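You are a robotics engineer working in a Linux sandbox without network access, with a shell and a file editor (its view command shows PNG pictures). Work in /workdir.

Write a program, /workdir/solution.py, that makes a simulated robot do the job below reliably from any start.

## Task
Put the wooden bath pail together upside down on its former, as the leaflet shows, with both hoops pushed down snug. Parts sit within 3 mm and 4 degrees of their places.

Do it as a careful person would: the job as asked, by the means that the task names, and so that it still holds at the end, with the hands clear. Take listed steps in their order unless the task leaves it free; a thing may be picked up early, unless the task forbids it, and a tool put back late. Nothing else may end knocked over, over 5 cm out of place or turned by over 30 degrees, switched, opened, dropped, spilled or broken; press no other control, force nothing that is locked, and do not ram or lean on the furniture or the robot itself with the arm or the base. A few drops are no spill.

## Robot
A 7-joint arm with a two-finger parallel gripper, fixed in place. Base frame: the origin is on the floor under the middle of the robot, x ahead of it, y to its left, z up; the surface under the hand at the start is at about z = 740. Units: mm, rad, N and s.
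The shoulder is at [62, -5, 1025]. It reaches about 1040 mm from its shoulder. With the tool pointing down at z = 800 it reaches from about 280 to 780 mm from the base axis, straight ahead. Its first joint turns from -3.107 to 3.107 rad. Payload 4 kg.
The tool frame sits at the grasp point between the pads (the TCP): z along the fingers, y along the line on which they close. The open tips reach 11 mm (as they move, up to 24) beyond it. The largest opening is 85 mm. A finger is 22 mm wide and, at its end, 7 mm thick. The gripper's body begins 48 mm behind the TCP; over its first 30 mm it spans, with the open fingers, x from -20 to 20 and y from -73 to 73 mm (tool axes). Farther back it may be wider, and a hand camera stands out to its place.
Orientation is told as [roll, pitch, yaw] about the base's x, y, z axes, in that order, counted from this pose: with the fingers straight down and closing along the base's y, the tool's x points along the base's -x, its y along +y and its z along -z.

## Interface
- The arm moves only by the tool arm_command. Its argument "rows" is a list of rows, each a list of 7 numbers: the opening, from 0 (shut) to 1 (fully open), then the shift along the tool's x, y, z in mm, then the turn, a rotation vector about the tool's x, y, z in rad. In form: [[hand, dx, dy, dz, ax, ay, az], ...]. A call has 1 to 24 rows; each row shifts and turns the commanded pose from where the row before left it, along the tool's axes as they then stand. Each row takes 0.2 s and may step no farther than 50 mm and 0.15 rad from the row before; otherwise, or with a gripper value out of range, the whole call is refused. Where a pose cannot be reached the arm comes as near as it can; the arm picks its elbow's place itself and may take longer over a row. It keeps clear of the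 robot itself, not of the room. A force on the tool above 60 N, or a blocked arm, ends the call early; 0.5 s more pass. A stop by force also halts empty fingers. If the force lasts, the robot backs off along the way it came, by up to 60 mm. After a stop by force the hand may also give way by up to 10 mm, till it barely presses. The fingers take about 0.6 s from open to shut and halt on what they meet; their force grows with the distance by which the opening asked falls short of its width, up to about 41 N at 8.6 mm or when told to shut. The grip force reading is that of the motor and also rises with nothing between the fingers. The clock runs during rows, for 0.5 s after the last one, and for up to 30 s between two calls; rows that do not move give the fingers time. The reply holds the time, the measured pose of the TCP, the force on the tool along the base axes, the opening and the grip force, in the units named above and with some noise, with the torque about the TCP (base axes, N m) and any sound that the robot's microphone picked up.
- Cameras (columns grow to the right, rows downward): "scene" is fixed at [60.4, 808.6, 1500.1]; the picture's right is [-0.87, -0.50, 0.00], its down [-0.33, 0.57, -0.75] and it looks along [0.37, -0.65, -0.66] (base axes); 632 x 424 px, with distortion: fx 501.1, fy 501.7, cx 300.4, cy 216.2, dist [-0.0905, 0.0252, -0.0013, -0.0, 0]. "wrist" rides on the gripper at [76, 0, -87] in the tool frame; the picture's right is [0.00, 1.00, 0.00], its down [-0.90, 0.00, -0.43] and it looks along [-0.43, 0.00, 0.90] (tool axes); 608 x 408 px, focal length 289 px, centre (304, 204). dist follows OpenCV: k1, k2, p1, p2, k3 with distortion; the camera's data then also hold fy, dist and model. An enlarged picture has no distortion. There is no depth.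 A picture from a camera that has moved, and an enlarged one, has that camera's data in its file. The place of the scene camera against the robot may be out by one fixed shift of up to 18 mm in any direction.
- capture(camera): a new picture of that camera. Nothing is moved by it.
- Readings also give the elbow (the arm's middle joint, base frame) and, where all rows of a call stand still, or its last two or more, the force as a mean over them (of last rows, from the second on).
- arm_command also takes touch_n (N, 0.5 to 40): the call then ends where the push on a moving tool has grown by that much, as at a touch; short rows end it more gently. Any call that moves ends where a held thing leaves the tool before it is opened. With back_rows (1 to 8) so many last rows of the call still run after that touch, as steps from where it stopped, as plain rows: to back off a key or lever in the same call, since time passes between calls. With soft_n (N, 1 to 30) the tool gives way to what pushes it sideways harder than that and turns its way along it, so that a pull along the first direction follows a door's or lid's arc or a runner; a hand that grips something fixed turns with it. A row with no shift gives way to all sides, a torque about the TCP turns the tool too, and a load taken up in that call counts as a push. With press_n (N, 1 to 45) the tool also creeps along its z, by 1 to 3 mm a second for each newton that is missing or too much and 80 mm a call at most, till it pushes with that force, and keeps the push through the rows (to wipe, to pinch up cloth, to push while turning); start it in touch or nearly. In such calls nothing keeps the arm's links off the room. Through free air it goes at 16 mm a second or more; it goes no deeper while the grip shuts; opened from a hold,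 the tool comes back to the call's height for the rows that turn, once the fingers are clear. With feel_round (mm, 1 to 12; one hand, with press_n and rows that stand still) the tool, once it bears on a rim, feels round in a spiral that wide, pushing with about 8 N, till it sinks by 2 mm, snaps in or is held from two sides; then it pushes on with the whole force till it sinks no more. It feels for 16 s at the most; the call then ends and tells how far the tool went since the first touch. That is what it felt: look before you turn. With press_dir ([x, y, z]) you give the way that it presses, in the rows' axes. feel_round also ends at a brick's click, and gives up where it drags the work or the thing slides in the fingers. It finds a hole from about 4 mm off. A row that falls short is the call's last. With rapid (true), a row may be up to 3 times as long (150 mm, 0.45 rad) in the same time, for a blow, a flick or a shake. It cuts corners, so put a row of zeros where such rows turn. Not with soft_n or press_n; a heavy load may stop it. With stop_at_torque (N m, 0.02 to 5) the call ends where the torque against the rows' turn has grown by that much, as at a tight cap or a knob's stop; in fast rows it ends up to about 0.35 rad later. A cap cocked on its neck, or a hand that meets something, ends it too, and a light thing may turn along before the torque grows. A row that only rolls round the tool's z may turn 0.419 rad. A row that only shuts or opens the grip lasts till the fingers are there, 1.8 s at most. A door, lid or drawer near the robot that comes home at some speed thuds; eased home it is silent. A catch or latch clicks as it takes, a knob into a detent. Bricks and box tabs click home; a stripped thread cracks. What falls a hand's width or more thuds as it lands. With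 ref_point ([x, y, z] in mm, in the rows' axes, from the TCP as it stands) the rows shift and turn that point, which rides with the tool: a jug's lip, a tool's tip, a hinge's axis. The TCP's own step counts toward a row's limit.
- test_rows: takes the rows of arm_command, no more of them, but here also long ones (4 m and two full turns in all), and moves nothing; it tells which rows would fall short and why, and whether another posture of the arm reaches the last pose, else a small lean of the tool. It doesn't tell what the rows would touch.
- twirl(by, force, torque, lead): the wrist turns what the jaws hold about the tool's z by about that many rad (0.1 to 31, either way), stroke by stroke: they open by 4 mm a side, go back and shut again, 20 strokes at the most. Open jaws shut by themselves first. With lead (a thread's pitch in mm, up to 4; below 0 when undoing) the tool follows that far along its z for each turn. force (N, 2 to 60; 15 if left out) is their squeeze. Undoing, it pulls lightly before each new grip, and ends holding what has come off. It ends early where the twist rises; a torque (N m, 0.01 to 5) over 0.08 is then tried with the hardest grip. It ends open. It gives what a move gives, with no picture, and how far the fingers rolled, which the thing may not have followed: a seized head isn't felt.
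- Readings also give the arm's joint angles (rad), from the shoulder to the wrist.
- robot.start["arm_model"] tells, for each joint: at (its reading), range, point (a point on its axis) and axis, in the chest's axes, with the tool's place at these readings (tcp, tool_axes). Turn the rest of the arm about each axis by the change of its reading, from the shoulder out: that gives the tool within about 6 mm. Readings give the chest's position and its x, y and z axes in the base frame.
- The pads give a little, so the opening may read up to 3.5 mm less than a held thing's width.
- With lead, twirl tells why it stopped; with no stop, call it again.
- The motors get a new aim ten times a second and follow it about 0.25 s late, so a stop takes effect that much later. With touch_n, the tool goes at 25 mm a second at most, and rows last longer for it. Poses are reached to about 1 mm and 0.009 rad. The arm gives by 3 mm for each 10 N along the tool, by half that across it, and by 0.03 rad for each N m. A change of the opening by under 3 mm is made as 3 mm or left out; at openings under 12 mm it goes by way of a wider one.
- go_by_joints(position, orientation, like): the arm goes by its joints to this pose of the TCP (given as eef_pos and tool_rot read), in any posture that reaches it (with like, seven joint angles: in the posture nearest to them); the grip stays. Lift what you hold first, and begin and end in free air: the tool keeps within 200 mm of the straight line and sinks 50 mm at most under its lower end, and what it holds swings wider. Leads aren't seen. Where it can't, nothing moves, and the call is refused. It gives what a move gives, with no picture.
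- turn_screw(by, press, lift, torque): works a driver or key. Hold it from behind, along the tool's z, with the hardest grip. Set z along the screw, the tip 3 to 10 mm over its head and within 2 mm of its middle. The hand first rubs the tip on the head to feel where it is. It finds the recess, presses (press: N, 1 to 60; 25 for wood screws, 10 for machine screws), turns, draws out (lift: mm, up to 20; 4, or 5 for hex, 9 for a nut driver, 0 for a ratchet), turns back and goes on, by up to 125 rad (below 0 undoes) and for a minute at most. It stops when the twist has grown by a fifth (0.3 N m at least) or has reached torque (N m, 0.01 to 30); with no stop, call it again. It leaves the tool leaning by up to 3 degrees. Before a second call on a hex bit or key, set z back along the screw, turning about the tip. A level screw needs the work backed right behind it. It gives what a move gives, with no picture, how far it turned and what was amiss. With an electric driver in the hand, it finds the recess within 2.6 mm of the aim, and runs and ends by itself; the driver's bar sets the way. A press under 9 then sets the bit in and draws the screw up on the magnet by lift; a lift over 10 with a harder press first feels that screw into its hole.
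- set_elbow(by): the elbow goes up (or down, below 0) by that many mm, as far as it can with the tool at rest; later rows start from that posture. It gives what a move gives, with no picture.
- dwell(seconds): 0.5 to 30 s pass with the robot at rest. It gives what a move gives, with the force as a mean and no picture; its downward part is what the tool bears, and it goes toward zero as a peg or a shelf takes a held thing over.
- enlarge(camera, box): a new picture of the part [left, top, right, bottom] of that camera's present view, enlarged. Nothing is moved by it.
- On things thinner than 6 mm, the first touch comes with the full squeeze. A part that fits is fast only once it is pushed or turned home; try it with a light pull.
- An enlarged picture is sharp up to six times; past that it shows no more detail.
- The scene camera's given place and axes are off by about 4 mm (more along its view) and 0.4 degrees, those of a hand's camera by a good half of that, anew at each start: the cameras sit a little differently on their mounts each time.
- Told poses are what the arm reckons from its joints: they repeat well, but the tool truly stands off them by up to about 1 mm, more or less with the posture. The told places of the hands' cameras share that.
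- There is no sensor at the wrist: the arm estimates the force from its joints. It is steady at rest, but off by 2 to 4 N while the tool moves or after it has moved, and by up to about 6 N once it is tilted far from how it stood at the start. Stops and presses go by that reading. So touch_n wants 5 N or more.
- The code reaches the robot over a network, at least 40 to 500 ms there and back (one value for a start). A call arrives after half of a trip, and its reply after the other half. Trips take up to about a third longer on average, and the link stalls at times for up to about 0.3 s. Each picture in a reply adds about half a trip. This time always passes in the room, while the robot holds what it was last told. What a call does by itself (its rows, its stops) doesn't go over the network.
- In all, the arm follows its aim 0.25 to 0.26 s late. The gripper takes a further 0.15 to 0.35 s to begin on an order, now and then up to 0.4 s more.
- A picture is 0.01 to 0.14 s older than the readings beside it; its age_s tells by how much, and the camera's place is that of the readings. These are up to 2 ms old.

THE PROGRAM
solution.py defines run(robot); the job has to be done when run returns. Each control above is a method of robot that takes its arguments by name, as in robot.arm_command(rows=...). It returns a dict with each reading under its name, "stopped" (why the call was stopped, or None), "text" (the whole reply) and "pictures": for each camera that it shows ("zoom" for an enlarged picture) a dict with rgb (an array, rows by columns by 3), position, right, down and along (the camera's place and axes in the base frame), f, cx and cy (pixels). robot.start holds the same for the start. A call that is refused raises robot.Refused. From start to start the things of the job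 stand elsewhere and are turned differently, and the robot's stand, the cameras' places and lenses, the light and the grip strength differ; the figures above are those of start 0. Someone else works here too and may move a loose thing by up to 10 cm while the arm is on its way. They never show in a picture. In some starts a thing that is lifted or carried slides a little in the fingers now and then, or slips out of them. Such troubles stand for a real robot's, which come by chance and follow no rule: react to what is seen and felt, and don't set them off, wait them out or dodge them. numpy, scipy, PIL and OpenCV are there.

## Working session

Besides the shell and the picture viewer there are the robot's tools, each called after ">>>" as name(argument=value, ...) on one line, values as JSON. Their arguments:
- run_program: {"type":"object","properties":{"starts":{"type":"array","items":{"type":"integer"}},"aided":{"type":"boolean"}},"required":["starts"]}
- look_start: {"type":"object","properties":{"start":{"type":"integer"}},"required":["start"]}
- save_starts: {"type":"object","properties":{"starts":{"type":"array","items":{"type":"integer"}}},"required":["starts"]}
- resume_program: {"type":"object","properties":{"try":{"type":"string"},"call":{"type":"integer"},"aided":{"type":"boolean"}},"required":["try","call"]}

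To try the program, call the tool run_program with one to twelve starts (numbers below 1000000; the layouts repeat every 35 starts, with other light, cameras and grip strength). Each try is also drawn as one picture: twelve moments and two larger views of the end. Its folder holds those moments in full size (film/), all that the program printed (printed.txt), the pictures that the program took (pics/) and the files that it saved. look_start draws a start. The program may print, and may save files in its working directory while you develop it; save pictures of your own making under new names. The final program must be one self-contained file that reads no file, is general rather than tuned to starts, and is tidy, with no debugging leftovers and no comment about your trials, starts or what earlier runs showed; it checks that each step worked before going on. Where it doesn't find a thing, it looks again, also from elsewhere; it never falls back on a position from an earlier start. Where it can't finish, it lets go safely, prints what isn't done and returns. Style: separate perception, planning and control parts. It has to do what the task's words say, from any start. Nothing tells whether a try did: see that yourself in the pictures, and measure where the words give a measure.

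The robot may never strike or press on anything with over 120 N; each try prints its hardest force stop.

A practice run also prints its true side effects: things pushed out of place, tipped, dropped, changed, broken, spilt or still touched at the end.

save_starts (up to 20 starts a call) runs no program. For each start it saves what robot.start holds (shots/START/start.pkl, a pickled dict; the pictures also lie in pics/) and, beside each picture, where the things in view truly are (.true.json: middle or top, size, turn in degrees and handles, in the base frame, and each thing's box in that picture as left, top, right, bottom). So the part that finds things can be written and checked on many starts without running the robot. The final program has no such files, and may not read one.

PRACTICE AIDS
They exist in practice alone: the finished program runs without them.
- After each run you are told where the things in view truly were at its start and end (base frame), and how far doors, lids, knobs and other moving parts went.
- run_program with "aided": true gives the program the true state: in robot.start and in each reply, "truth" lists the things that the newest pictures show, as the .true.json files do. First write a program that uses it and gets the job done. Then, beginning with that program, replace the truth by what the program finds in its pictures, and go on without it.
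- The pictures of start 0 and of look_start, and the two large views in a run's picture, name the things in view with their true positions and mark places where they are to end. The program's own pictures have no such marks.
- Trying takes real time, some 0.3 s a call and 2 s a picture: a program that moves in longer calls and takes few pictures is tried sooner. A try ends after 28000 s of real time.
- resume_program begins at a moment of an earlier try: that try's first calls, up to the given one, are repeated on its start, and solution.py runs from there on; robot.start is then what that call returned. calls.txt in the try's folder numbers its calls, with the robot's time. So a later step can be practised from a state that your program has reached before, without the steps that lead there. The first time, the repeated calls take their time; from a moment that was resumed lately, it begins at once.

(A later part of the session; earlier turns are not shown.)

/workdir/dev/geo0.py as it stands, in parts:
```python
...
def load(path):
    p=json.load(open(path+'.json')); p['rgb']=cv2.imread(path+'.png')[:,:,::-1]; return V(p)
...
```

View /workdir/start0/pics/000_scene.png

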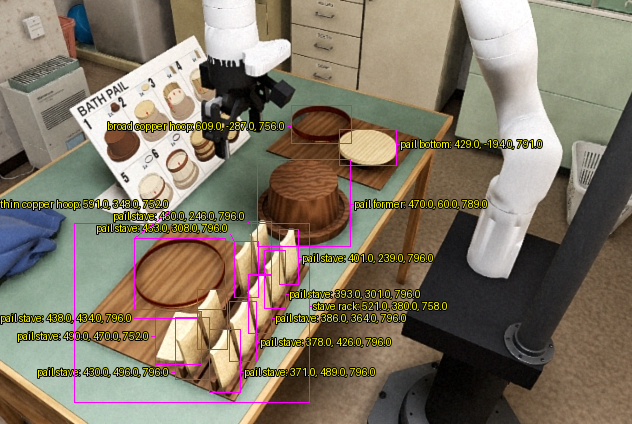

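```bash
cd /workdir && cat dev/e4.py dev/e5.py dev/e6.py dev/res0.py dev/lib0.py dev/geo0.py
```

```text
def run(robot):
    a=X0(robot); F=np.array([470.2,60.5,838]); D=np.array([428.9,-193.3,786])
    h=heading(deg(40)); th=deg(9); s=np.cross(Z,h)
    flat=Pose.from_axes(D-h*77+Z*5,Z,h)
    for flip in (1,-1):
        flat=Pose.from_axes(D-h*77+Z*5,Z*flip,h)
        G=flat.turned(s*th,D+h*43); h2=heading(deg(70))
        put=Pose.from_axes(F-h2*(77+23)+Z*5.5,Z*flip,h2)
        path=[G.shifted(-h*40+Z*100),G.shifted(-h*40),G,G.shifted(Z*80),put.shifted(Z*40),put,put.shifted(-h2*35),put.shifted(-h2*35+Z*100)]
        ok,q=a.ok(*path); print(ok,q.round(2))
        if ok: break
    a.goto(*path); a.rep('over'); a.opening=52
    a.rep('pre',a.move(path[1])); a.rep('in',a.move(G,speed=40)); tr(a.szoom(D),'bottom')
    for w in (38,24,14,0): a.grip(w); a.rep('grip')
    tr(a.szoom(D),'bottom')
    a.rep('lift',a.move(path[3],speed=80)); a.rep('carry',a.move(path[4],speed=100)); tr(a.szoom(F),'bottom'); robot.capture(camera='wrist')
    a.rep('put',a.move(put,speed=30)); tr(a.szoom(F),'bottom')
    a.grip(22,5); a.rep('open'); a.rep('back',a.move(path[6],speed=40)); tr(a.szoom(F),'bottom','former'); a.move(path[7])
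    a.opening=40
    for flip in (1,-1):
        P=Pose.from_axes(F-h2*(np.sqrt(73.1**2-400)+11)+Z*(2+tip_reach(40)),np.cross(Z,h2)*flip,-Z)
        path=[P.shifted(-h2*33+Z*120),P.shifted(-h2*33),P,P.shifted(-h2*8),P.shifted(-h2*8+Z*120)]
        if a.ok(*path)[0]: break
    a.goto(*path); a.rep('down',a.move(path[1])); a.rep('push',a.move(P,speed=20)); tr(a.szoom(F),'bottom','former'); a.move(path[3],speed=40); a.move(path[4])
    tr(a.szoom(F),'bottom','former'); print(a.reading['text'])
SL=0.0875
def face_grip(depth,flip):
    z=unit([SL,0,-1]); tip=np.array([80.9+4.5-0.41-SL*(100-depth)-79.3,0,50-depth])
    return Pose.from_axes(tip-z*tip_reach(10),X*flip,z)
def run(robot):
    patch(robot); a=X0(robot); F=np.array([470.2,60.5,758])
    yaw=deg(-173.25); c0=np.array([378.2,426.5,796]); t=heading(yaw+np.pi/2); n=heading(yaw)
    S=[Pose(c0+t*63*i-n*60*r,rot(Z*yaw)) for r,i in ((0,3),(0,2),(0,1),(0,0),(0,-1),(1,3),(1,2),(1,0),(1,-1))]
    def place(k,P):
        ang=deg(36*k); h=heading(ang); T=Pose(F+h*79.3+Z*50,rot(Z*ang))
        best=None
        for flip in (1,-1):
            g=face_grip(12,flip); G=P@g; Q=T@g
            p1=[G.shifted(Z*130),G.shifted(-G.z*25),G]; p2=[Q.shifted(Z*125+h*7),Q.shifted(Z*8+h*1.3),Q.shifted(Z*3.5)]
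            o1,q1=a.ok(*p1); o2,q2=a.ok(*p2)
            if o1 and o2:
                c=abs(q1[0]-q2[0]).max()
                if best is None or c<best[0]: best=(c,p1,p2,q1,q2)
        c,p1,p2,q1,q2=best
        a.opening=30; a.goto(*p1); a.move(p1[1]); a.move(p1[2],speed=50); a.rep(f'at{k}'); a.grip(0,4); a.rep('grip')
        a.move(p1[2].shifted(Z*30),speed=60); a.move(p1[0]); a.goto(*p2)
        if k in(0,9): robot.capture(camera='wrist')
        a.rep('in',a.move(p2[1],speed=80)); a.rep('seat',a.move(p2[2],speed=25)); a.grip(17,4); a.move(p2[2].shifted(-p2[2].z*25),speed=60); a.move(p2[2].shifted(Z*110))
    for k,P in enumerate(S): place(k,P)
    tr(a.szoom(F+Z*60),'stave','former','bottom')
    # lying
    R=np.array([[-0.02,0.93,0.38],[0.09,0.38,-0.92],[-1,0.02,-0.09]]); P=Pose([489.5,470.4,752.5],rot(rotvec(R))); P.p+=P.x*0.3
    done=False
    for al in (35,25):
      for flip in (1,-1):
        gen=unit([-SL,0,1]); nrm=unit([1,0,SL])
        z=nrm*np.cos(deg(al))-gen*np.sin(deg(al))
        G=P@Pose.from_axes([0,0,8],Y*flip,z)
        low=(G.apply([[s*11,y,tip_reach(52)] for s in(-1,1) for y in(-30,30)]))[:,2].min(); G=G.shifted(G.z*(747-low)/G.z[2])
        g=P.inv()@G; U=Pose([470,400,796.5+0],rot(Z*deg(75))).shifted([0,-230,-6]); U.p[:2]=[650,200]; U=Pose([600,350,796.3],rot(Z*deg(60))); Q=U@g
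        p1=[G.shifted(Z*150),G.shifted(-G.z*40),G]; p2=[Q.shifted(Z*130),Q,Q.shifted(-Q.z*50),Q.shifted(-Q.z*50+Z*130)]
        if a.ok(*p1)[0] and a.ok(*p2)[0] and G.x[2]>0: done=True; break
      if done: break
    print(al,flip,done,g.p)
    a.opening=66; a.goto(*p1); a.move(p1[1]); a.rep('at',a.move(G,speed=40)); a.szoom(P.p,50); a.grip(0,4); a.rep('grip'); a.move(G.shifted(Z*20),speed=40); a.move(p1[0]); robot.capture(camera='wrist')
    a.goto(*p2); a.move(Q.shifted(Z*10)); a.rep('stand',a.move(Q,speed=25)); r=a.szoom(U.p,50); a.grip(66,4); a.move(p2[2],speed=50); a.move(p2[3]); 
    r=a.szoom(U.p,50); tt=[t for t in r['truth'] if 'stave' in t['name'] and t['centre'][1]>250][0]; print(tt)
    place(9,Pose(tt['centre'],rot(Z*deg(tt['yaw']))))
    tr(a.szoom(F+Z*60),'stave','former','bottom')
SL=0.0875
def face_grip(depth,flip):
    z=unit([SL,0,-1]); tip=np.array([80.9+4.5-0.41-SL*(100-depth)-79.3,0,50-depth])
    return Pose.from_axes(tip-z*tip_reach(10),X*flip,z)
def run(robot):
    patch(robot); a=X0(robot); F=np.array([470.2,60.5,758]); D=np.array([428.9,-193.3,786])
    R=np.array([[-0.02,0.93,0.38],[0.09,0.38,-0.92],[-1,0.02,-0.09]]); P=Pose([489.5,470.4,752.5],rot(rotvec(R))); P.p+=P.x*0.3
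    gen=unit([-SL,0,1]); nrm=unit([1,0,SL]); h=heading(deg(40)); s=np.cross(Z,h)
    # stave on the pedestal: narrow end towards -h
    U=Pose.from_axes([0,0,0],np.cross(-h,-Z),-h)@Pose.from_axes([0,0,0],Y,gen).inv(); U.p=D-h*18+Z*6.2
    for flip in (1,-1):
        G=P@Pose.from_axes([0,0,26],Y*flip,nrm); G=G.shifted(Z*(747.2+tip_reach(52)-G.p[2]))
        g=P.inv()@G; Q=U@g
        p1=[G.shifted(Z*150),G.shifted(-G.z*40),G]; p2=[Q.shifted(Z*150),Q.shifted(Z*1)]
        if a.ok(*p1)[0] and a.ok(*p2)[0]: break
    a.opening=60; a.goto(*p1); a.move(p1[1]); a.rep('at',a.move(G,speed=40)); a.grip(0,4); a.rep('grip'); a.move(G.shifted(Z*20),speed=40); a.move(G.shifted(Z*200)); robot.capture(camera='wrist')
    a.goto(p2[0].shifted(Z*50)); a.move(Q.shifted(Z*10)); a.rep('lay',a.move(p2[1],speed=25)); a.grip(63,4); a.move(p2[0]); a.szoom(U.p,50)
    ang=deg(324); hh=heading(ang); T=Pose(F+hh*79.3+Z*50,rot(Z*ang))
    for flip in (1,-1):
        g=face_grip(12,flip); G=(U@face_grip(14,flip)).turned(s*deg(12),D+h*32); Q=T@g
        p1=[G.shifted(-h*35+Z*120),G.shifted(-h*35),G]; p2=[Q.shifted(Z*125+hh*7),Q.shifted(Z*8+hh*1.3),Q.shifted(Z*3.5)]
        if a.ok(*p1)[0] and a.ok(*p2)[0]: break
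    a.opening=58; a.goto(*p1); a.move(p1[1]); a.rep('at',a.move(G,speed=40)); a.szoom(U.p,50)
    for w in (42,28,16,0): a.grip(w)
    a.rep('grip'); a.szoom(U.p,50); a.move(G.shifted(Z*200)); a.goto(*p2); robot.capture(camera='wrist')
    a.rep('in',a.move(p2[1],speed=80)); a.rep('seat',a.move(p2[2],speed=25)); a.grip(17,4); a.move(p2[2].shifted(-p2[2].z*25),speed=60); a.move(p2[2].shifted(Z*110))
    tr(a.szoom(F+Z*60),'stave','former','bottom')
    for name,C,r,H in (('thin',np.array([590.7,348.6,746]),87.9,12),('broad',np.array([609.4,-286.5,746]),83.4,20)):
        o=unit(np.r_[60-C[0],-C[1],0]); z=unit(-Z+o*SL)
        for flip in (1,-1):
            G=Pose.from_axes(C+o*(r+SL*(H/2-3))+Z*3-z*tip_reach(3),o*flip,z); Q=G.shifted(np.r_[F[:2]-C[:2],859.5-749])
            p1=[G.shifted(Z*150),G.shifted(-z*30),G]; p2=[Q.shifted(Z*60),Q]
            if a.ok(*p1)[0] and a.ok(*p2)[0]: break
        a.opening=20; a.goto(*p1); a.move(p1[1]); a.rep('at',a.move(G,speed=40)); a.grip(0,4); a.rep('grip'); a.move(G.shifted(Z*20),speed=40); a.move(G.shifted(Z*170),p2[0]); robot.capture(camera='wrist'); tr(a.szoom(F+Z*120),name)
        a.rep('over',a.move(Q,speed=30)); tr(a.szoom(F+Z*60),name); a.grip(14,5); a.rep('open'); print(a.reading['text'][-200:]); a.move(Q.shifted(Z*80)); tr(a.szoom(F+Z*60),name,'former')
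        z0=[t for t in a.szoom(F+Z*60)['truth'] if name in t['name']][0]['centre'][2]+H/2
        for force in (8,25):
          for az in (180,60,-60):
            o=heading(deg(az)); z=unit(-Z-o*np.tan(deg(13)))
            for flip in (1,-1):
                P=Pose.from_axes([0,0,0],np.cross(Z,o)*flip,z); P.p=np.r_[F[:2],z0]+o*(89.6-SL*(z0-758)+0.6)-z*tip_reach(0)+P.x*np.sign(P.x@o)*11
                up=unit(Z-o*SL); p1=[P.shifted(Z*130+o*3),P.shifted(up*12+o*2),P.shifted(up*5),P.shifted(-up*14)]
                if a.ok(*p1)[0] and P.x@o>0: break
            a.opening=0; a.goto(*p1); a.move(*p1[1:3],speed=100); st=a.move(p1[3],speed=15,touch_n=force); a.rep(f'push {az} {force} dz {a.pose.p[2]-P.p[2]:.1f}',st)
            tr(a.szoom(F+Z*60),name); a.move(p1[1],p1[0])
        tr(a.szoom(F+Z*60),'hoop','former','stave','bottom')
    cam=np.array([690,-10,990.]); p,R=look(cam,[815,-5,815],Z); 
    if a.goto(Pose(p+Z*40,R)): a.move(Pose(p,R)); robot.capture(camera='wrist'); robot.enlarge(camera='wrist',box=[150,60,450,260])

MODEL0={'at': [0.38991, 0.46426, -0.30875, 1.24651, 0.13718, 1.45142, 2.4576], 'range': [[-3.05433, 3.05433], [-2.19911, 2.19911], [-3.05433, 3.05433], [0.03491, 2.53073], [-3.05433, 3.05433], [-2.04204, 2.04204], [-3.05433, 3.05433]], 'point': [[60.0, 0.0, -128.4], [62.0, -5.0, 0.0], [151.6, 24.9, 188.1], [234.8, 65.7, 377.1], [391.3, 201.5, 353.1], [472.7, 268.1, 340.4], [472.5, 268.2, 172.9]], 'axis': [[0.0, 0.0, 1.0], [-0.3801, 0.9249, 0.0], [-0.4142, -0.1702, -0.8941], [-0.6135, 0.7779, 0.1361], [-0.7693, -0.6276, 0.1195], [-0.6321, 0.7749, 0.0003], [0.0004, 0.0, 1.0]], 'slides': [False, False, False, False, False, False, False], 'tcp': [472.4, 268.2, 30.9], 'tool_axes': [[-1.0, -0.0002, 0.0004], [-0.0002, 1.0, 0.0], [-0.0004, 0.0, -1.0]]}
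def patch(robot):
    if 'arm_model' not in robot.start: print('no model in resume'); robot.start['arm_model']=MODEL0
CAM_P=np.array([76.5,0,-87.4]); CAM_R=np.array([[0,1,0],[-0.9029,0,-0.4299],[-0.4299,0,0.9029]]).T
def look(cam,target,down):
    z=unit(np.array(target,float)-cam); x=unit(np.cross(down,z)); y=np.cross(z,x)
    R=np.c_[x,y,z]@CAM_R.T; R=Rotation.from_matrix(R).as_matrix()
    return np.array(cam)-R@CAM_P,R
import numpy as np, pickle, json
from scipy.spatial.transform import Rotation as Rot
R0=np.diag([-1.,1,-1])
CAM_P=np.array([76.5,0,-87.4]); CAM_R=np.array([[0,1,0],[-0.9029,0,-0.4299],[-0.4299,0,0.9029]]).T
def E(*a): return Rot.from_euler('xyz',a).as_matrix()@R0
def look(cam,target,down):
    z=unit(np.array(target,float)-cam); x=unit(np.cross(down,z)); y=np.cross(z,x)
    R=np.c_[x,y,z]@CAM_R.T; R=Rot.from_matrix(R).as_matrix()
    return np.array(cam)-R@CAM_P,R
class Dev:
    def __init__(s,robot): s.robot=robot; s.r=robot.start; s.h=1.0; s.log=[]
    def pose(s):
        r=s.r; return np.array(r['eef_pos']),Rot.from_euler('xyz',r['tool_rot']).as_matrix()@R0
    def move(s,p,R,h=None,step=45,rstep=0.14,**kw):
        if h is not None: s.h=h
        p0,Ra=s.pose(); p=np.array(p,float)
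        rv=Rot.from_matrix(Ra.T@R).as_rotvec()
        n=int(max(1,np.ceil(np.linalg.norm(p-p0)/step),np.ceil(np.linalg.norm(rv)/rstep)))
        rows=[];Rc=Ra
        for i in range(n):
            rows.append([s.h,*(Rc.T@(p-p0)/n),*(rv/n)]); Rc=Rc@Rot.from_rotvec(rv/n).as_matrix()
        for i in range(0,n,24):
            s.r=s.robot.arm_command(rows=[list(map(float,r)) for r in rows[i:i+24]],**kw)
            if s.r['stopped']: break
        p1,R1=s.pose()
        print('move',np.round(p,1),'err',np.round(p1-p,1),np.round(Rot.from_matrix(R1@R.T).as_rotvec(),3),'q',s.r['joint angles'],'F',s.r['contact_force'],s.r['grip_width'],s.r['stopped'])
    def joints(s,p,R,like=None):
        kw={} if like is None else dict(like=list(map(float,like)))
        try:
            s.r=s.robot.go_by_joints(position=list(map(float,p)),orientation=list(map(float,Rot.from_matrix(R@R0.T).as_euler('xyz'))),**kw)
        except s.robot.Refused as e: print('refused',e); return False
        p1,R1=s.pose()
        print('joints',np.round(p,1),'err',np.round(p1-p,1),np.round(Rot.from_matrix(R1@R.T).as_rotvec(),3),'q',s.r['joint angles'],'t',s.r['t'],s.r['stopped'])
        return True
    def pic(s,name,cam='wrist',box=None):
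        r=s.robot.capture(camera=cam) if box is None else s.robot.enlarge(camera=cam,box=[int(b) for b in box])
        p=r['pictures'][cam if box is None else 'zoom']
        s.log.append(dict(name=name,pic=p,eef=s.r['eef_pos'],rot=s.r['tool_rot'],truth=r.get('truth'),q=s.r['joint angles'],w=s.r['grip_width']))
        return p
    def save(s,f): pickle.dump(s.log,open(f,'wb'))
import numpy as np,cv2,pickle,json
from scipy.ndimage import map_coordinates,gaussian_filter
from scipy.optimize import least_squares
from scipy.spatial.transform import Rotation as Rot
class V:
    def __init__(s,p):
        s.rgb=p['rgb']; s.pos=np.array(p['position'],float); s.R=np.c_[p['right'],p['down'],p['along']]; s.f=p['f']; s.c=np.array([p['cx'],p['cy']])-0.5
    def proj(s,P):
        q=(np.asarray(P,float)-s.pos)@s.R; return q[...,:2]/q[...,2:]*s.f+s.c
    def ray(s,uv):
        uv=np.asarray(uv,float); return np.concatenate([(uv-s.c)/s.f,np.ones(uv.shape[:-1]+(1,))],-1)@s.R.T
    def onz(s,uv,z):
        r=s.ray(uv); return s.pos+r*((z-s.pos[2])/r[...,2:])
    def samp(s,uv):
        return np.stack([map_coordinates(s.rgb[...,k].astype(float),[uv[...,1],uv[...,0]],order=1,mode='nearest') for k in range(3)],-1)
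def load(path):
    p=json.load(open(path+'.json')); p['rgb']=cv2.imread(path+'.png')[:,:,::-1]; return V(p)
def circ(c,z,r,a): return np.stack([c[0]+r*np.cos(a),c[1]+r*np.sin(a),z+0*a],-1)
def fitc(v,c,z,r,w=3,a=None,it=3):
    a=np.linspace(0,2*np.pi,180,endpoint=False) if a is None else a
    c=np.array(c,float)
    for _ in range(it):
        d=np.linspace(-w,w,61)
        P=np.stack([circ(c,z,r+x,a) for x in d],1); uv=v.proj(P); I=v.samp(uv)
        g=np.linalg.norm(gaussian_filter(I,(0,2,0),order=(0,1,0)),axis=-1); k=g.argmax(1)
        Q=P[np.arange(len(a)),k]
        ok=(uv[:,30,0]>3)&(uv[:,30,1]>3)&(uv[:,30,0]<v.rgb.shape[1]-3)&(uv[:,30,1]<v.rgb.shape[0]-3)
        Q=Q[ok]
        s=least_squares(lambda x:np.hypot(Q[:,0]-x[0],Q[:,1]-x[1])-x[2],[*c,r],loss='cauchy',f_scale=0.2)
        c,r=s.x[:2],s.x[2]; w=max(w/1.6,1)
    return np.round(s.x,2),round(np.median(abs(s.fun)),2)
```

```bash
cd /workdir && cat dev/m1.py dev/m2.py dev/show.py dev/pics.py; ls runs/004_start0/pics runs/005_start0/pics; cat start0/pics/000_scene.true.json 2>/dev/null | head -c 1500; ls shots/0 shots/0/pics
```

```text
import sys; sys.path.insert(0,'/workdir/dev')
from geo0 import *
from show import *
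L=pickle.load(open('/workdir/runs/008_start0/e2.pkl','rb'))+pickle.load(open('/workdir/runs/006_start0/e1.pkl','rb'))
def corr(v,m):
    w=V.__new__(V); w.__dict__.update(v.__dict__); w.pos=v.pos+v.R@m[:3]; w.R=v.R@Rot.from_rotvec(m[3:6]/300).as_matrix(); return w
def search(v,P,T,w):
    uv=v.proj(P); t=v.proj(P+T*0.1)-uv; t/=np.linalg.norm(t,axis=1,keepdims=True); n=np.c_[t[:,1],-t[:,0]]
    d=np.arange(-w-2,w+2.01,0.25)
    I=sum(v.samp(uv[:,None]+n[:,None]*d[None,:,None]+t[:,None]*k) for k in (-1.5,0,1.5))/3
    g=np.linalg.norm(gaussian_filter(I,(0,3,0),order=(0,1,0)),axis=-1)*4; g[:,:8]=0; g[:,-8:]=0
    k=(g*np.exp(-0.5*(d/w)**2)).argmax(1); i=np.arange(len(k)); k=np.clip(k,1,len(d)-2)
    a,b,c=g[i,k-1],g[i,k],g[i,k+1]; off=d[k]+0.25*np.clip(0.5*(a-c)/np.minimum(a-2*b+c,-1e-6),-1,1)
    ok=(b>3)&(uv[:,0]>6)&(uv[:,1]>6)&(uv[:,0]<v.rgb.shape[1]-6)&(uv[:,1]<v.rgb.shape[0]-6)
    return uv+n*off[:,None],n,ok
def fit(views,model,x,prior,ws=(12,8,5,3,2,2)):
    x=np.array(x,float)
    for w in ws:
        obs=[]
        for v in views:
            c=corr(v,x); P,T,vis=model(x,c); tg,n,ok=search(c,P,T,w); obs.append((tg,n,ok&vis))
        def res(x):
            r=[]
            for v,(tg,n,ok) in zip(views,obs):
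                c=corr(v,x); r.append(((c.proj(model(x,c)[0])-tg)*n).sum(1)[ok])
            return np.concatenate(r+[prior(x)])
        s=least_squares(res,x,loss='cauchy',f_scale=max(0.4,w/6)); x=s.x
    return x,np.median(abs(s.fun)),obs
def draw(views,model,x,k=2):
    out=[]
    for v in views:
        c=corr(v,x); P,T,vis=model(x,c); im=cv2.resize(v.rgb,None,fx=k,fy=k,interpolation=cv2.INTER_CUBIC)
        for u in (c.proj(P)[vis]+0.5)*k-0.5: cv2.circle(im,(int(round(u[0])),int(round(u[1]))),1,(0,0,255),-1)
        out.append(im)
    return out
if __name__=='__main__':
    vs=[V(l['pic']) for l in L if l['name'] in('calz','ftopz','fsidez')]
    a=np.linspace(0,2*np.pi,120,endpoint=False); Tn=np.c_[-np.sin(a),np.cos(a),0*a]
    def m1(x,v): return circ(x[6:8],x[8],x[9],a),Tn,np.ones(len(a),bool)
    x,e,_=fit(vs,m1,[0]*6+[470,60,838,73.5],lambda x:x[:6]*0.2); print(x.round(2),e)
    x0=x.copy()
    def hidden(P,v,c):
        h=np.zeros(len(P),bool)
        for z in np.linspace(765,838,12):
            Q=P+(v.pos-P)*((z-P[:,2:])/(v.pos[2]-P[:,2:])); h|=np.hypot(*(Q[:,:2]-c).T)<74+(838-z)*0.0875+1
        return h
    def m2(x,v):
        P=circ(x[6:8],x[10],x[11],a); P2=circ(x[6:8],x[8],x[9],a)
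        return np.r_[P2,P],np.r_[Tn,Tn],np.r_[a>-1,~hidden(P,v,x[6:8])]
    x,e,_=fit(vs,m2,[*x0,762,105],lambda x:x[:6]*0.2,(3,2,2)); print(x.round(2),e)
    for z,r in ((762,93),(756,81),(756,91),(759,91)):
        def m3(y,v):
            P=circ(x[6:8],y[6],y[7],a); return P,Tn,~hidden(P,v,x[6:8])|((r<85)&((v.pos-P)[:,:2]*np.c_[np.cos(a),np.sin(a)]).sum(1).__gt__(0))
        y,e,_=fit(vs,m3,[*x[:6],z,r],lambda y:(y[:6]-x[:6])*1e3,(3,2,2,1.5)); print(z,r,y[6:].round(2),e)
    np.save('/workdir/dev/m0.npy',x)
    for v in vs:
        print(fitc(corr(v,x),x[6:8],x[8],x[9],1.5))
    D={l['name']:corr(V(l['pic']),x) for l in L}
    print('disc',fitc(D['discz'],(429,-194),796,73,3))
    for r in (87,90): print('thin',fitc(D['thinz'],(591,348),758,r,1.4))
    for r in (82.5,85.5): print('broad',fitc(D['broadz'],(609,-287),766,r,1.4))
    sheet([l['pic']['rgb'] for l in L if l['name'] in('stz','g1','g0.5','g0.12','g0')][:9],'/workdir/v/a.png')
import sys; sys.path.insert(0,'/workdir/dev')
from m1 import *
m=np.load('/workdir/dev/m0.npy')[:6]
vs=[V(l['pic']) for l in L if l['name'] in('stz','rackz','rack2z')]
def stave(ri,t,sl,al,H=100,so=0):
    P=[];T=[];N1=[];N2=[]
    def pt(r,a,z): return np.array([r*np.cos(a),r*np.sin(a),z])
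    Zv=np.array([0,0,1.])
    for z,nz in((0,-1),(H,1)):
        for o in (0,1):
            r=ri+o*t-sl*z
            for a in np.linspace(-al,al,14)[1:-1]:
                P.append(pt(r,a,z));T.append([-np.sin(a),np.cos(a),0]);N1.append(Zv*nz);N2.append((2*o-1)*pt(1,a,sl))
        for s in(-1,1):
            for f in(0.25,0.5,0.75):
                a=s*al;P.append(pt(ri+f*t-sl*z,a,z));T.append(pt(1,a,0));N1.append(Zv*nz);N2.append(s*np.array([-np.sin(a),np.cos(a),0]))
    for s in(-1,1):
        for o in(0,1):
            for z in np.linspace(0,H,16)[1:-1]:
                a=s*al;P.append(pt(ri+o*t-sl*z,a,z));T.append(pt(-sl,a,1));N1.append((2*o-1)*pt(1,a,sl));N2.append(s*np.array([-np.sin(a),np.cos(a),0]))
    return [np.array(k,float) for k in(P,T,N1,N2)]
cs=[(378,426),(386,364),(430,496),(438,434),(371,489)]
def model(x,v):
    P,T,N1,N2=stave(x[6],x[7],0.0875,x[9],100); P=P-[79,0,50]; out=[]
    for i in range(len(cs)+1):
        y=x[11+6*i:17+6*i]; R=Rot.from_rotvec(y[3:]/60).as_matrix()@R0s[i]
        Q=P@R.T+y[:3]; e=v.pos-Q; e/=np.linalg.norm(e,axis=1,keepdims=True)
        vis=((N1@R.T*e).sum(1)>0.15)|((N2@R.T*e).sum(1)>0.15)
        if i<len(cs): vis&=P[:,2]>-10
        out.append((Q,T@R.T,vis))
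    return [np.concatenate(k) for k in zip(*out)]
R0s=[Rot.from_euler('z',-173,degrees=True).as_matrix()]*5
np.set_printoptions(suppress=True)
best=None
for yaw in (112,-68):
    Rl=Rot.from_euler('ZY',[yaw,95],degrees=True).as_matrix()
    R0s=R0s[:5]+[Rl]
    x0=[*m,80.5,9,0.0875,0.31,100]+sum([[*c,796,0,0,0] for c in cs],[])+[490,470,752,0,0,0]
    x,e,obs=fit(vs,model,x0,lambda x:np.r_[(x[:6]-m)*30,x[8],x[10]-100],(6,4,3,2,1.5))
    print(yaw,e,x[6:11].round(4),np.degrees(x[9]),np.degrees(np.arctan(x[8]))); print(x[11:].reshape(-1,6).round(1)); 
    Rf=Rot.from_rotvec(x[-3:]/60).as_matrix()@Rl; print(Rf.round(2))
    if best is None or e<best[0]: best=(e,x,Rl)
R0s=R0s[:5]+[best[2]]
sheet(draw([vs[0],vs[1],vs[2],vs[6]],model,best[1]),'/workdir/v/a.png',2,950,640)
import cv2,numpy as np,pickle
def sheet(ims,name,cols=3,w=640,h=425,labels=None):
    out=[]
    for k,i in enumerate(ims):
        o=np.zeros((h,w,3),np.uint8); i=np.ascontiguousarray(i[:,:,::-1])
        s=min(w/i.shape[1],h/i.shape[0])
        if s<1 or s>1.2: i=cv2.resize(i,None,fx=s*0.999,fy=s*0.999,interpolation=cv2.INTER_AREA if s<1 else cv2.INTER_CUBIC)
        o[:i.shape[0],:i.shape[1]]=i
        if labels: cv2.putText(o,str(labels[k]),(4,18),0,0.6,(0,255,255),2)
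        out.append(o)
    while len(out)%cols: out.append(out[0]*0)
    cv2.imwrite(name,np.vstack([np.hstack(out[i:i+cols]) for i in range(0,len(out),cols)]))
import sys,glob; sys.path.insert(0,'/workdir/dev')
from show import *
run=sorted(glob.glob('/workdir/runs/*'+(sys.argv[1] if sys.argv[1]!='-' else '')+'*'))[-1]
fs=sorted(glob.glob(run+'/pics/*.png')); fs=[f for f in fs if '/000_' not in f]
sel=eval('fs'+sys.argv[2]) if len(sys.argv)>2 and sys.argv[2][0]=='[' else ([f for f in fs if int(f.split('/')[-1].split('_')[0]) in eval('['+sys.argv[2]+']')] if len(sys.argv)>2 else fs)
cols=int(sys.argv[3]) if len(sys.argv)>3 else 3
w=int(sys.argv[4]) if len(sys.argv)>4 else 480
print(run,len(fs)); sheet([cv2.imread(f)[:,:,::-1] for f in sel],'/workdir/v/a.png',cols,w,w*2//3,[f.split('/')[-1][:-4] for f in sel])
runs/004_start0/pics:
000_scene.json
000_scene.png
000_wrist.json
000_wrist.png
001_zoom.json
001_zoom.png
003_wrist.json
003_wrist.png
004_zoom.json
004_zoom.png
005_zoom.json
005_zoom.png
006_zoom.json
006_zoom.png
007_zoom.json
007_zoom.png
008_zoom.json
008_zoom.png
010_zoom.json
010_zoom.png
011_zoom.json
011_zoom.png

runs/005_start0/pics:
000_scene.json
000_scene.png
000_wrist.json
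000_wrist.png
003_wrist.json
003_wrist.png
shots/0:
pics
start.pkl

shots/0/pics:
000_scene.json
000_scene.png
000_scene.true.json
000_wrist.json
000_wrist.png
000_wrist.true.json
```

```bash
cd /workdir && python3 dev/pics.py 004_start0 "[0:8]" 3 600; cat shots/0/pics/000_scene.true.json | head -c 2500
```

```text
/workdir/runs/004_start0 9
{"time_s": 0.0, "things": [{"name": "pail former", "centre": [470.0, 60.0, 789.0], "size": [210.0, 210.0, 98.0], "yaw": -96.0, "tilt": 0, "foot_top_z": [740.0, 838.0], "box": [257, 159, 350, 246]}, {"name": "pail bottom", "centre": [429.0, -194.0, 791.0], "size": [147.0, 146.0, 10.0], "yaw": -91.0, "tilt": 0, "foot_top_z": [786.0, 796.0], "box": [339, 129, 396, 165]}, {"name": "pail stave", "centre": [371.0, 489.0, 796.0], "size": [21.0, 55.0, 100.0], "yaw": -173.0, "tilt": 0, "foot_top_z": [746.0, 846.0], "box": [209, 329, 240, 392]}, {"name": "pail stave", "centre": [378.0, 426.0, 796.0], "size": [21.0, 55.0, 100.0], "yaw": -173.0, "tilt": 0, "foot_top_z": [746.0, 846.0], "box": [229, 301, 256, 361]}, {"name": "pail stave", "centre": [386.0, 364.0, 796.0], "size": [21.0, 55.0, 100.0], "yaw": -173.0, "tilt": 0, "foot_top_z": [746.0, 846.0], "box": [248, 274, 271, 333]}, {"name": "pail stave", "centre": [393.0, 301.0, 796.0], "size": [21.0, 55.0, 100.0], "yaw": -173.0, "tilt": 0, "foot_top_z": [746.0, 846.0], "box": [264, 250, 285, 308]}, {"name": "pail stave", "centre": [401.0, 239.0, 796.0], "size": [21.0, 55.0, 100.0], "yaw": -173.0, "tilt": 0, "foot_top_z": [746.0, 846.0], "box": [279, 229, 298, 284]}, {"name": "pail stave", "centre": [430.0, 496.0, 796.0], "size": [21.0, 55.0, 100.0], "yaw": -173.0, "tilt": 0, "foot_top_z": [746.0, 846.0], "box": [175, 317, 209, 379]}, {"name": "pail stave", "centre": [438.0, 434.0, 796.0], "size":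 [21.0, 55.0, 100.0], "yaw": -173.0, "tilt": 0, "foot_top_z": [746.0, 846.0], "box": [197, 289, 227, 349]}, {"name": "pail stave", "centre": [490.0, 470.0, 752.0], "size": [21.0, 55.0, 100.0], "yaw": 112.0, "tilt": 95, "foot_top_z": [737.0, 767.0], "box": [155, 311, 201, 364]}, {"name": "pail stave", "centre": [453.0, 308.0, 796.0], "size": [21.0, 55.0, 100.0], "yaw": -173.0, "tilt": 0, "foot_top_z": [746.0, 846.0], "box": [234, 241, 258, 297]}, {"name": "pail stave", "centre": [460.0, 246.0, 796.0], "size": [21.0, 55.0, 100.0], "yaw": -173.0, "tilt": 0, "foot_top_z": [746.0, 846.0], "box": [251, 221, 271, 275]}, {"name": "thin copper hoop", "centre": [591.0, 348.0, 752.0], "size": [182.0, 182.0, 12.0], "yaw": -83.0, "tilt": 0, "foot_top_z": [746.0, 758.0], "box": [134, 238, 225, 309]}, {"name": "broad copper hoop", "centre": [609.0, -287.0, 756.0], "size": [174.0, 174.0, 20.0], "yaw": -158.0, "tilt": 0, "foot_top_z": [746.0, 766.0], "box": [291, 105, 351, 143]}, {"name": "stave rack", "centre": [521.0, 380.0, 758.0], "size"
```

View /workdir/v/a.png

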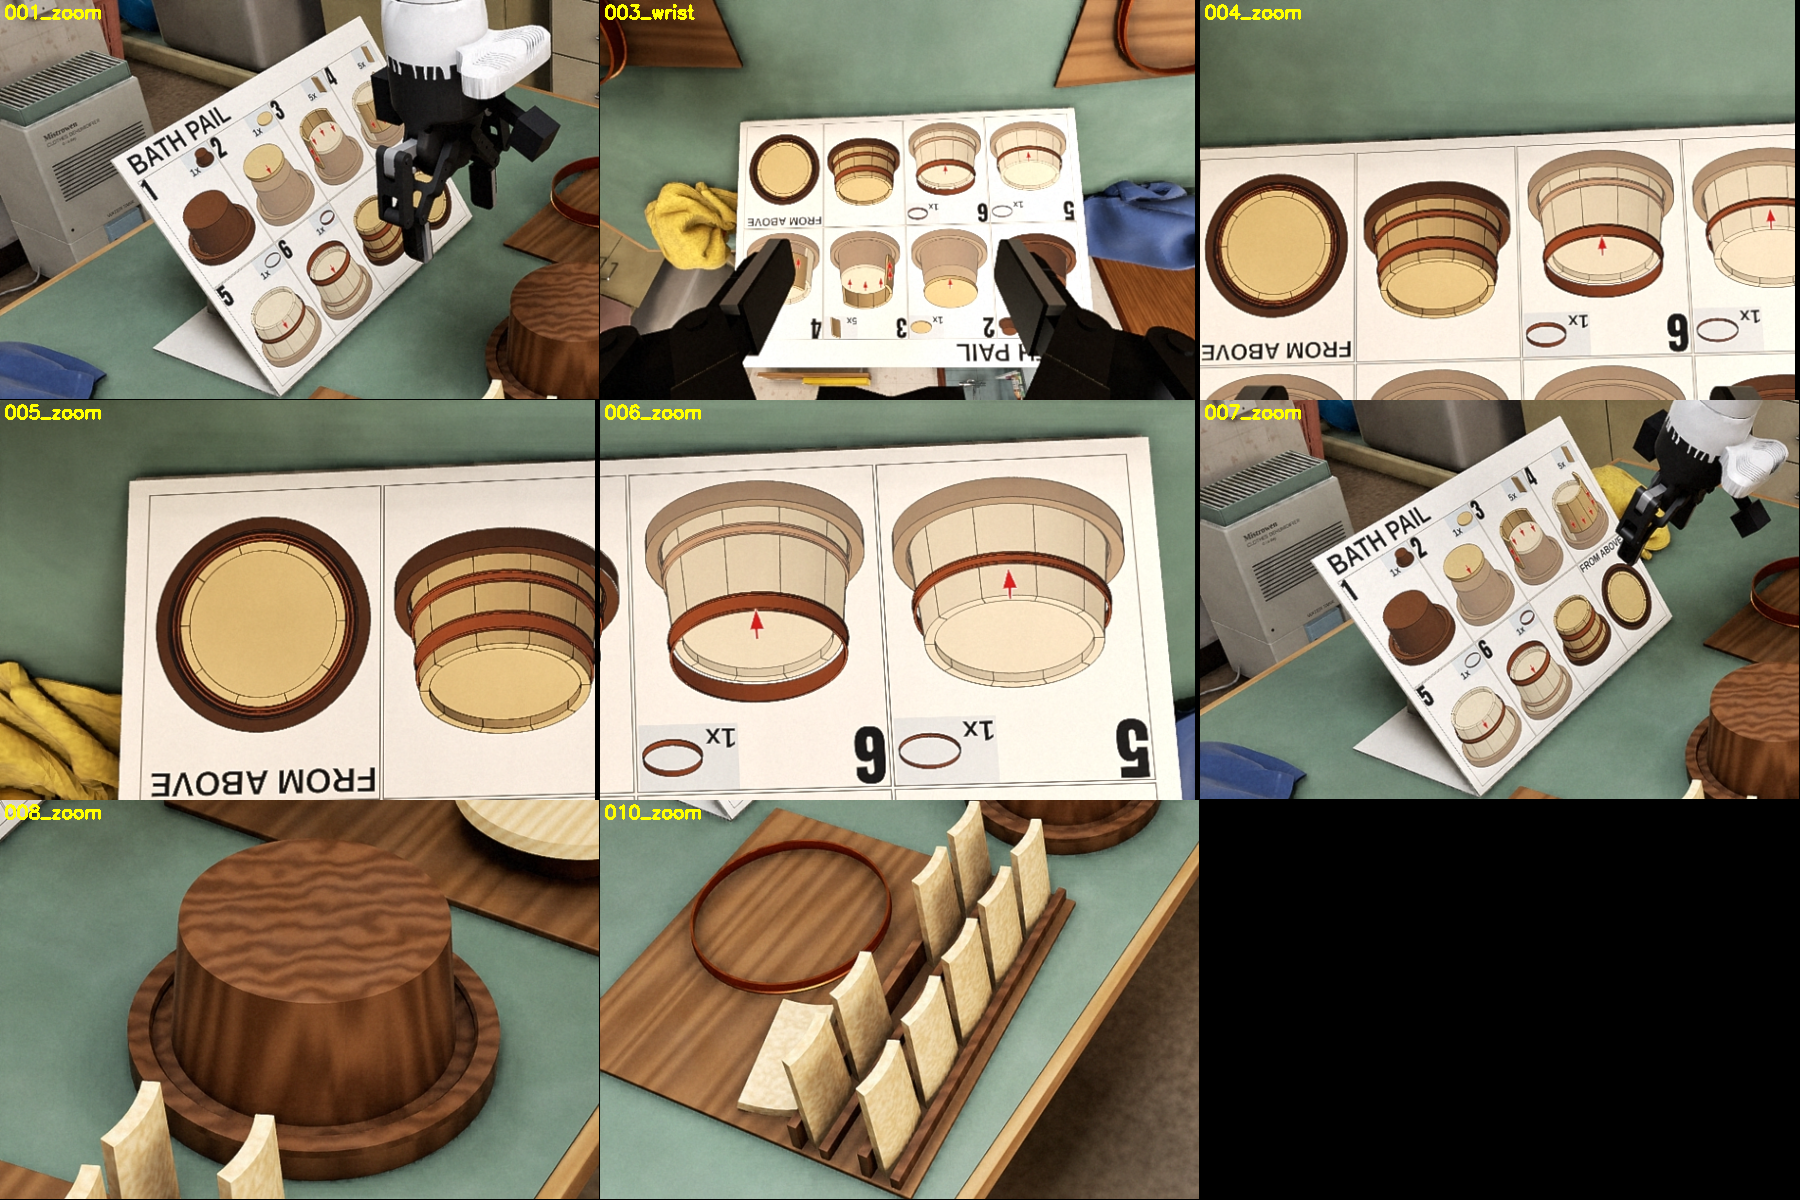

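```bash
cd /workdir && cat > dev/lf.py <<'E'
import sys; sys.path.insert(0,'/workdir/dev')
from geo0 import *
im=cv2.imread('runs/004_start0/pics/004_zoom.png'); print(im.shape); im2=cv2.imread('runs/004_start0/pics/005_zoom.png'); print(im2.shape)
print(open('runs/004_start0/pics/005_zoom.json').read())
c=im2[int(im2.shape[0]*.25):int(im2.shape[0]*.9),int(im2.shape[1]*.62):]
cv2.imwrite('v/a.png',cv2.resize(c[::-1,::-1],None,fx=3,fy=3,interpolation=cv2.INTER_CUBIC))
E
python3 dev/lf.py; python3 -c "
import json
d=json.load(open('/workdir/shots/0/pics/000_scene.true.json'))
for t in d['things'][14:]: print(t)
print([k for k in d])"
```

```text
(408, 608, 3)
(408, 608, 3)
{"position": [510.3, 60.1, 1039.7], "right": [-0.0008, 1.0, -0.0013], "down": [0.5851, 0.0014, 0.811], "along": [0.811, -0.0001, -0.5851], "f": 879.8, "cx": 620.2, "cy": 322.6, "age_s": 0.029}
{'name': 'stave rack', 'centre': [521.0, 380.0, 758.0], 'size': [320.0, 330.0, 36.0], 'yaw': -83.0, 'tilt': 0, 'foot_top_z': [740.0, 776.0], 'box': [74, 223, 309, 402]}
['time_s', 'things']
```

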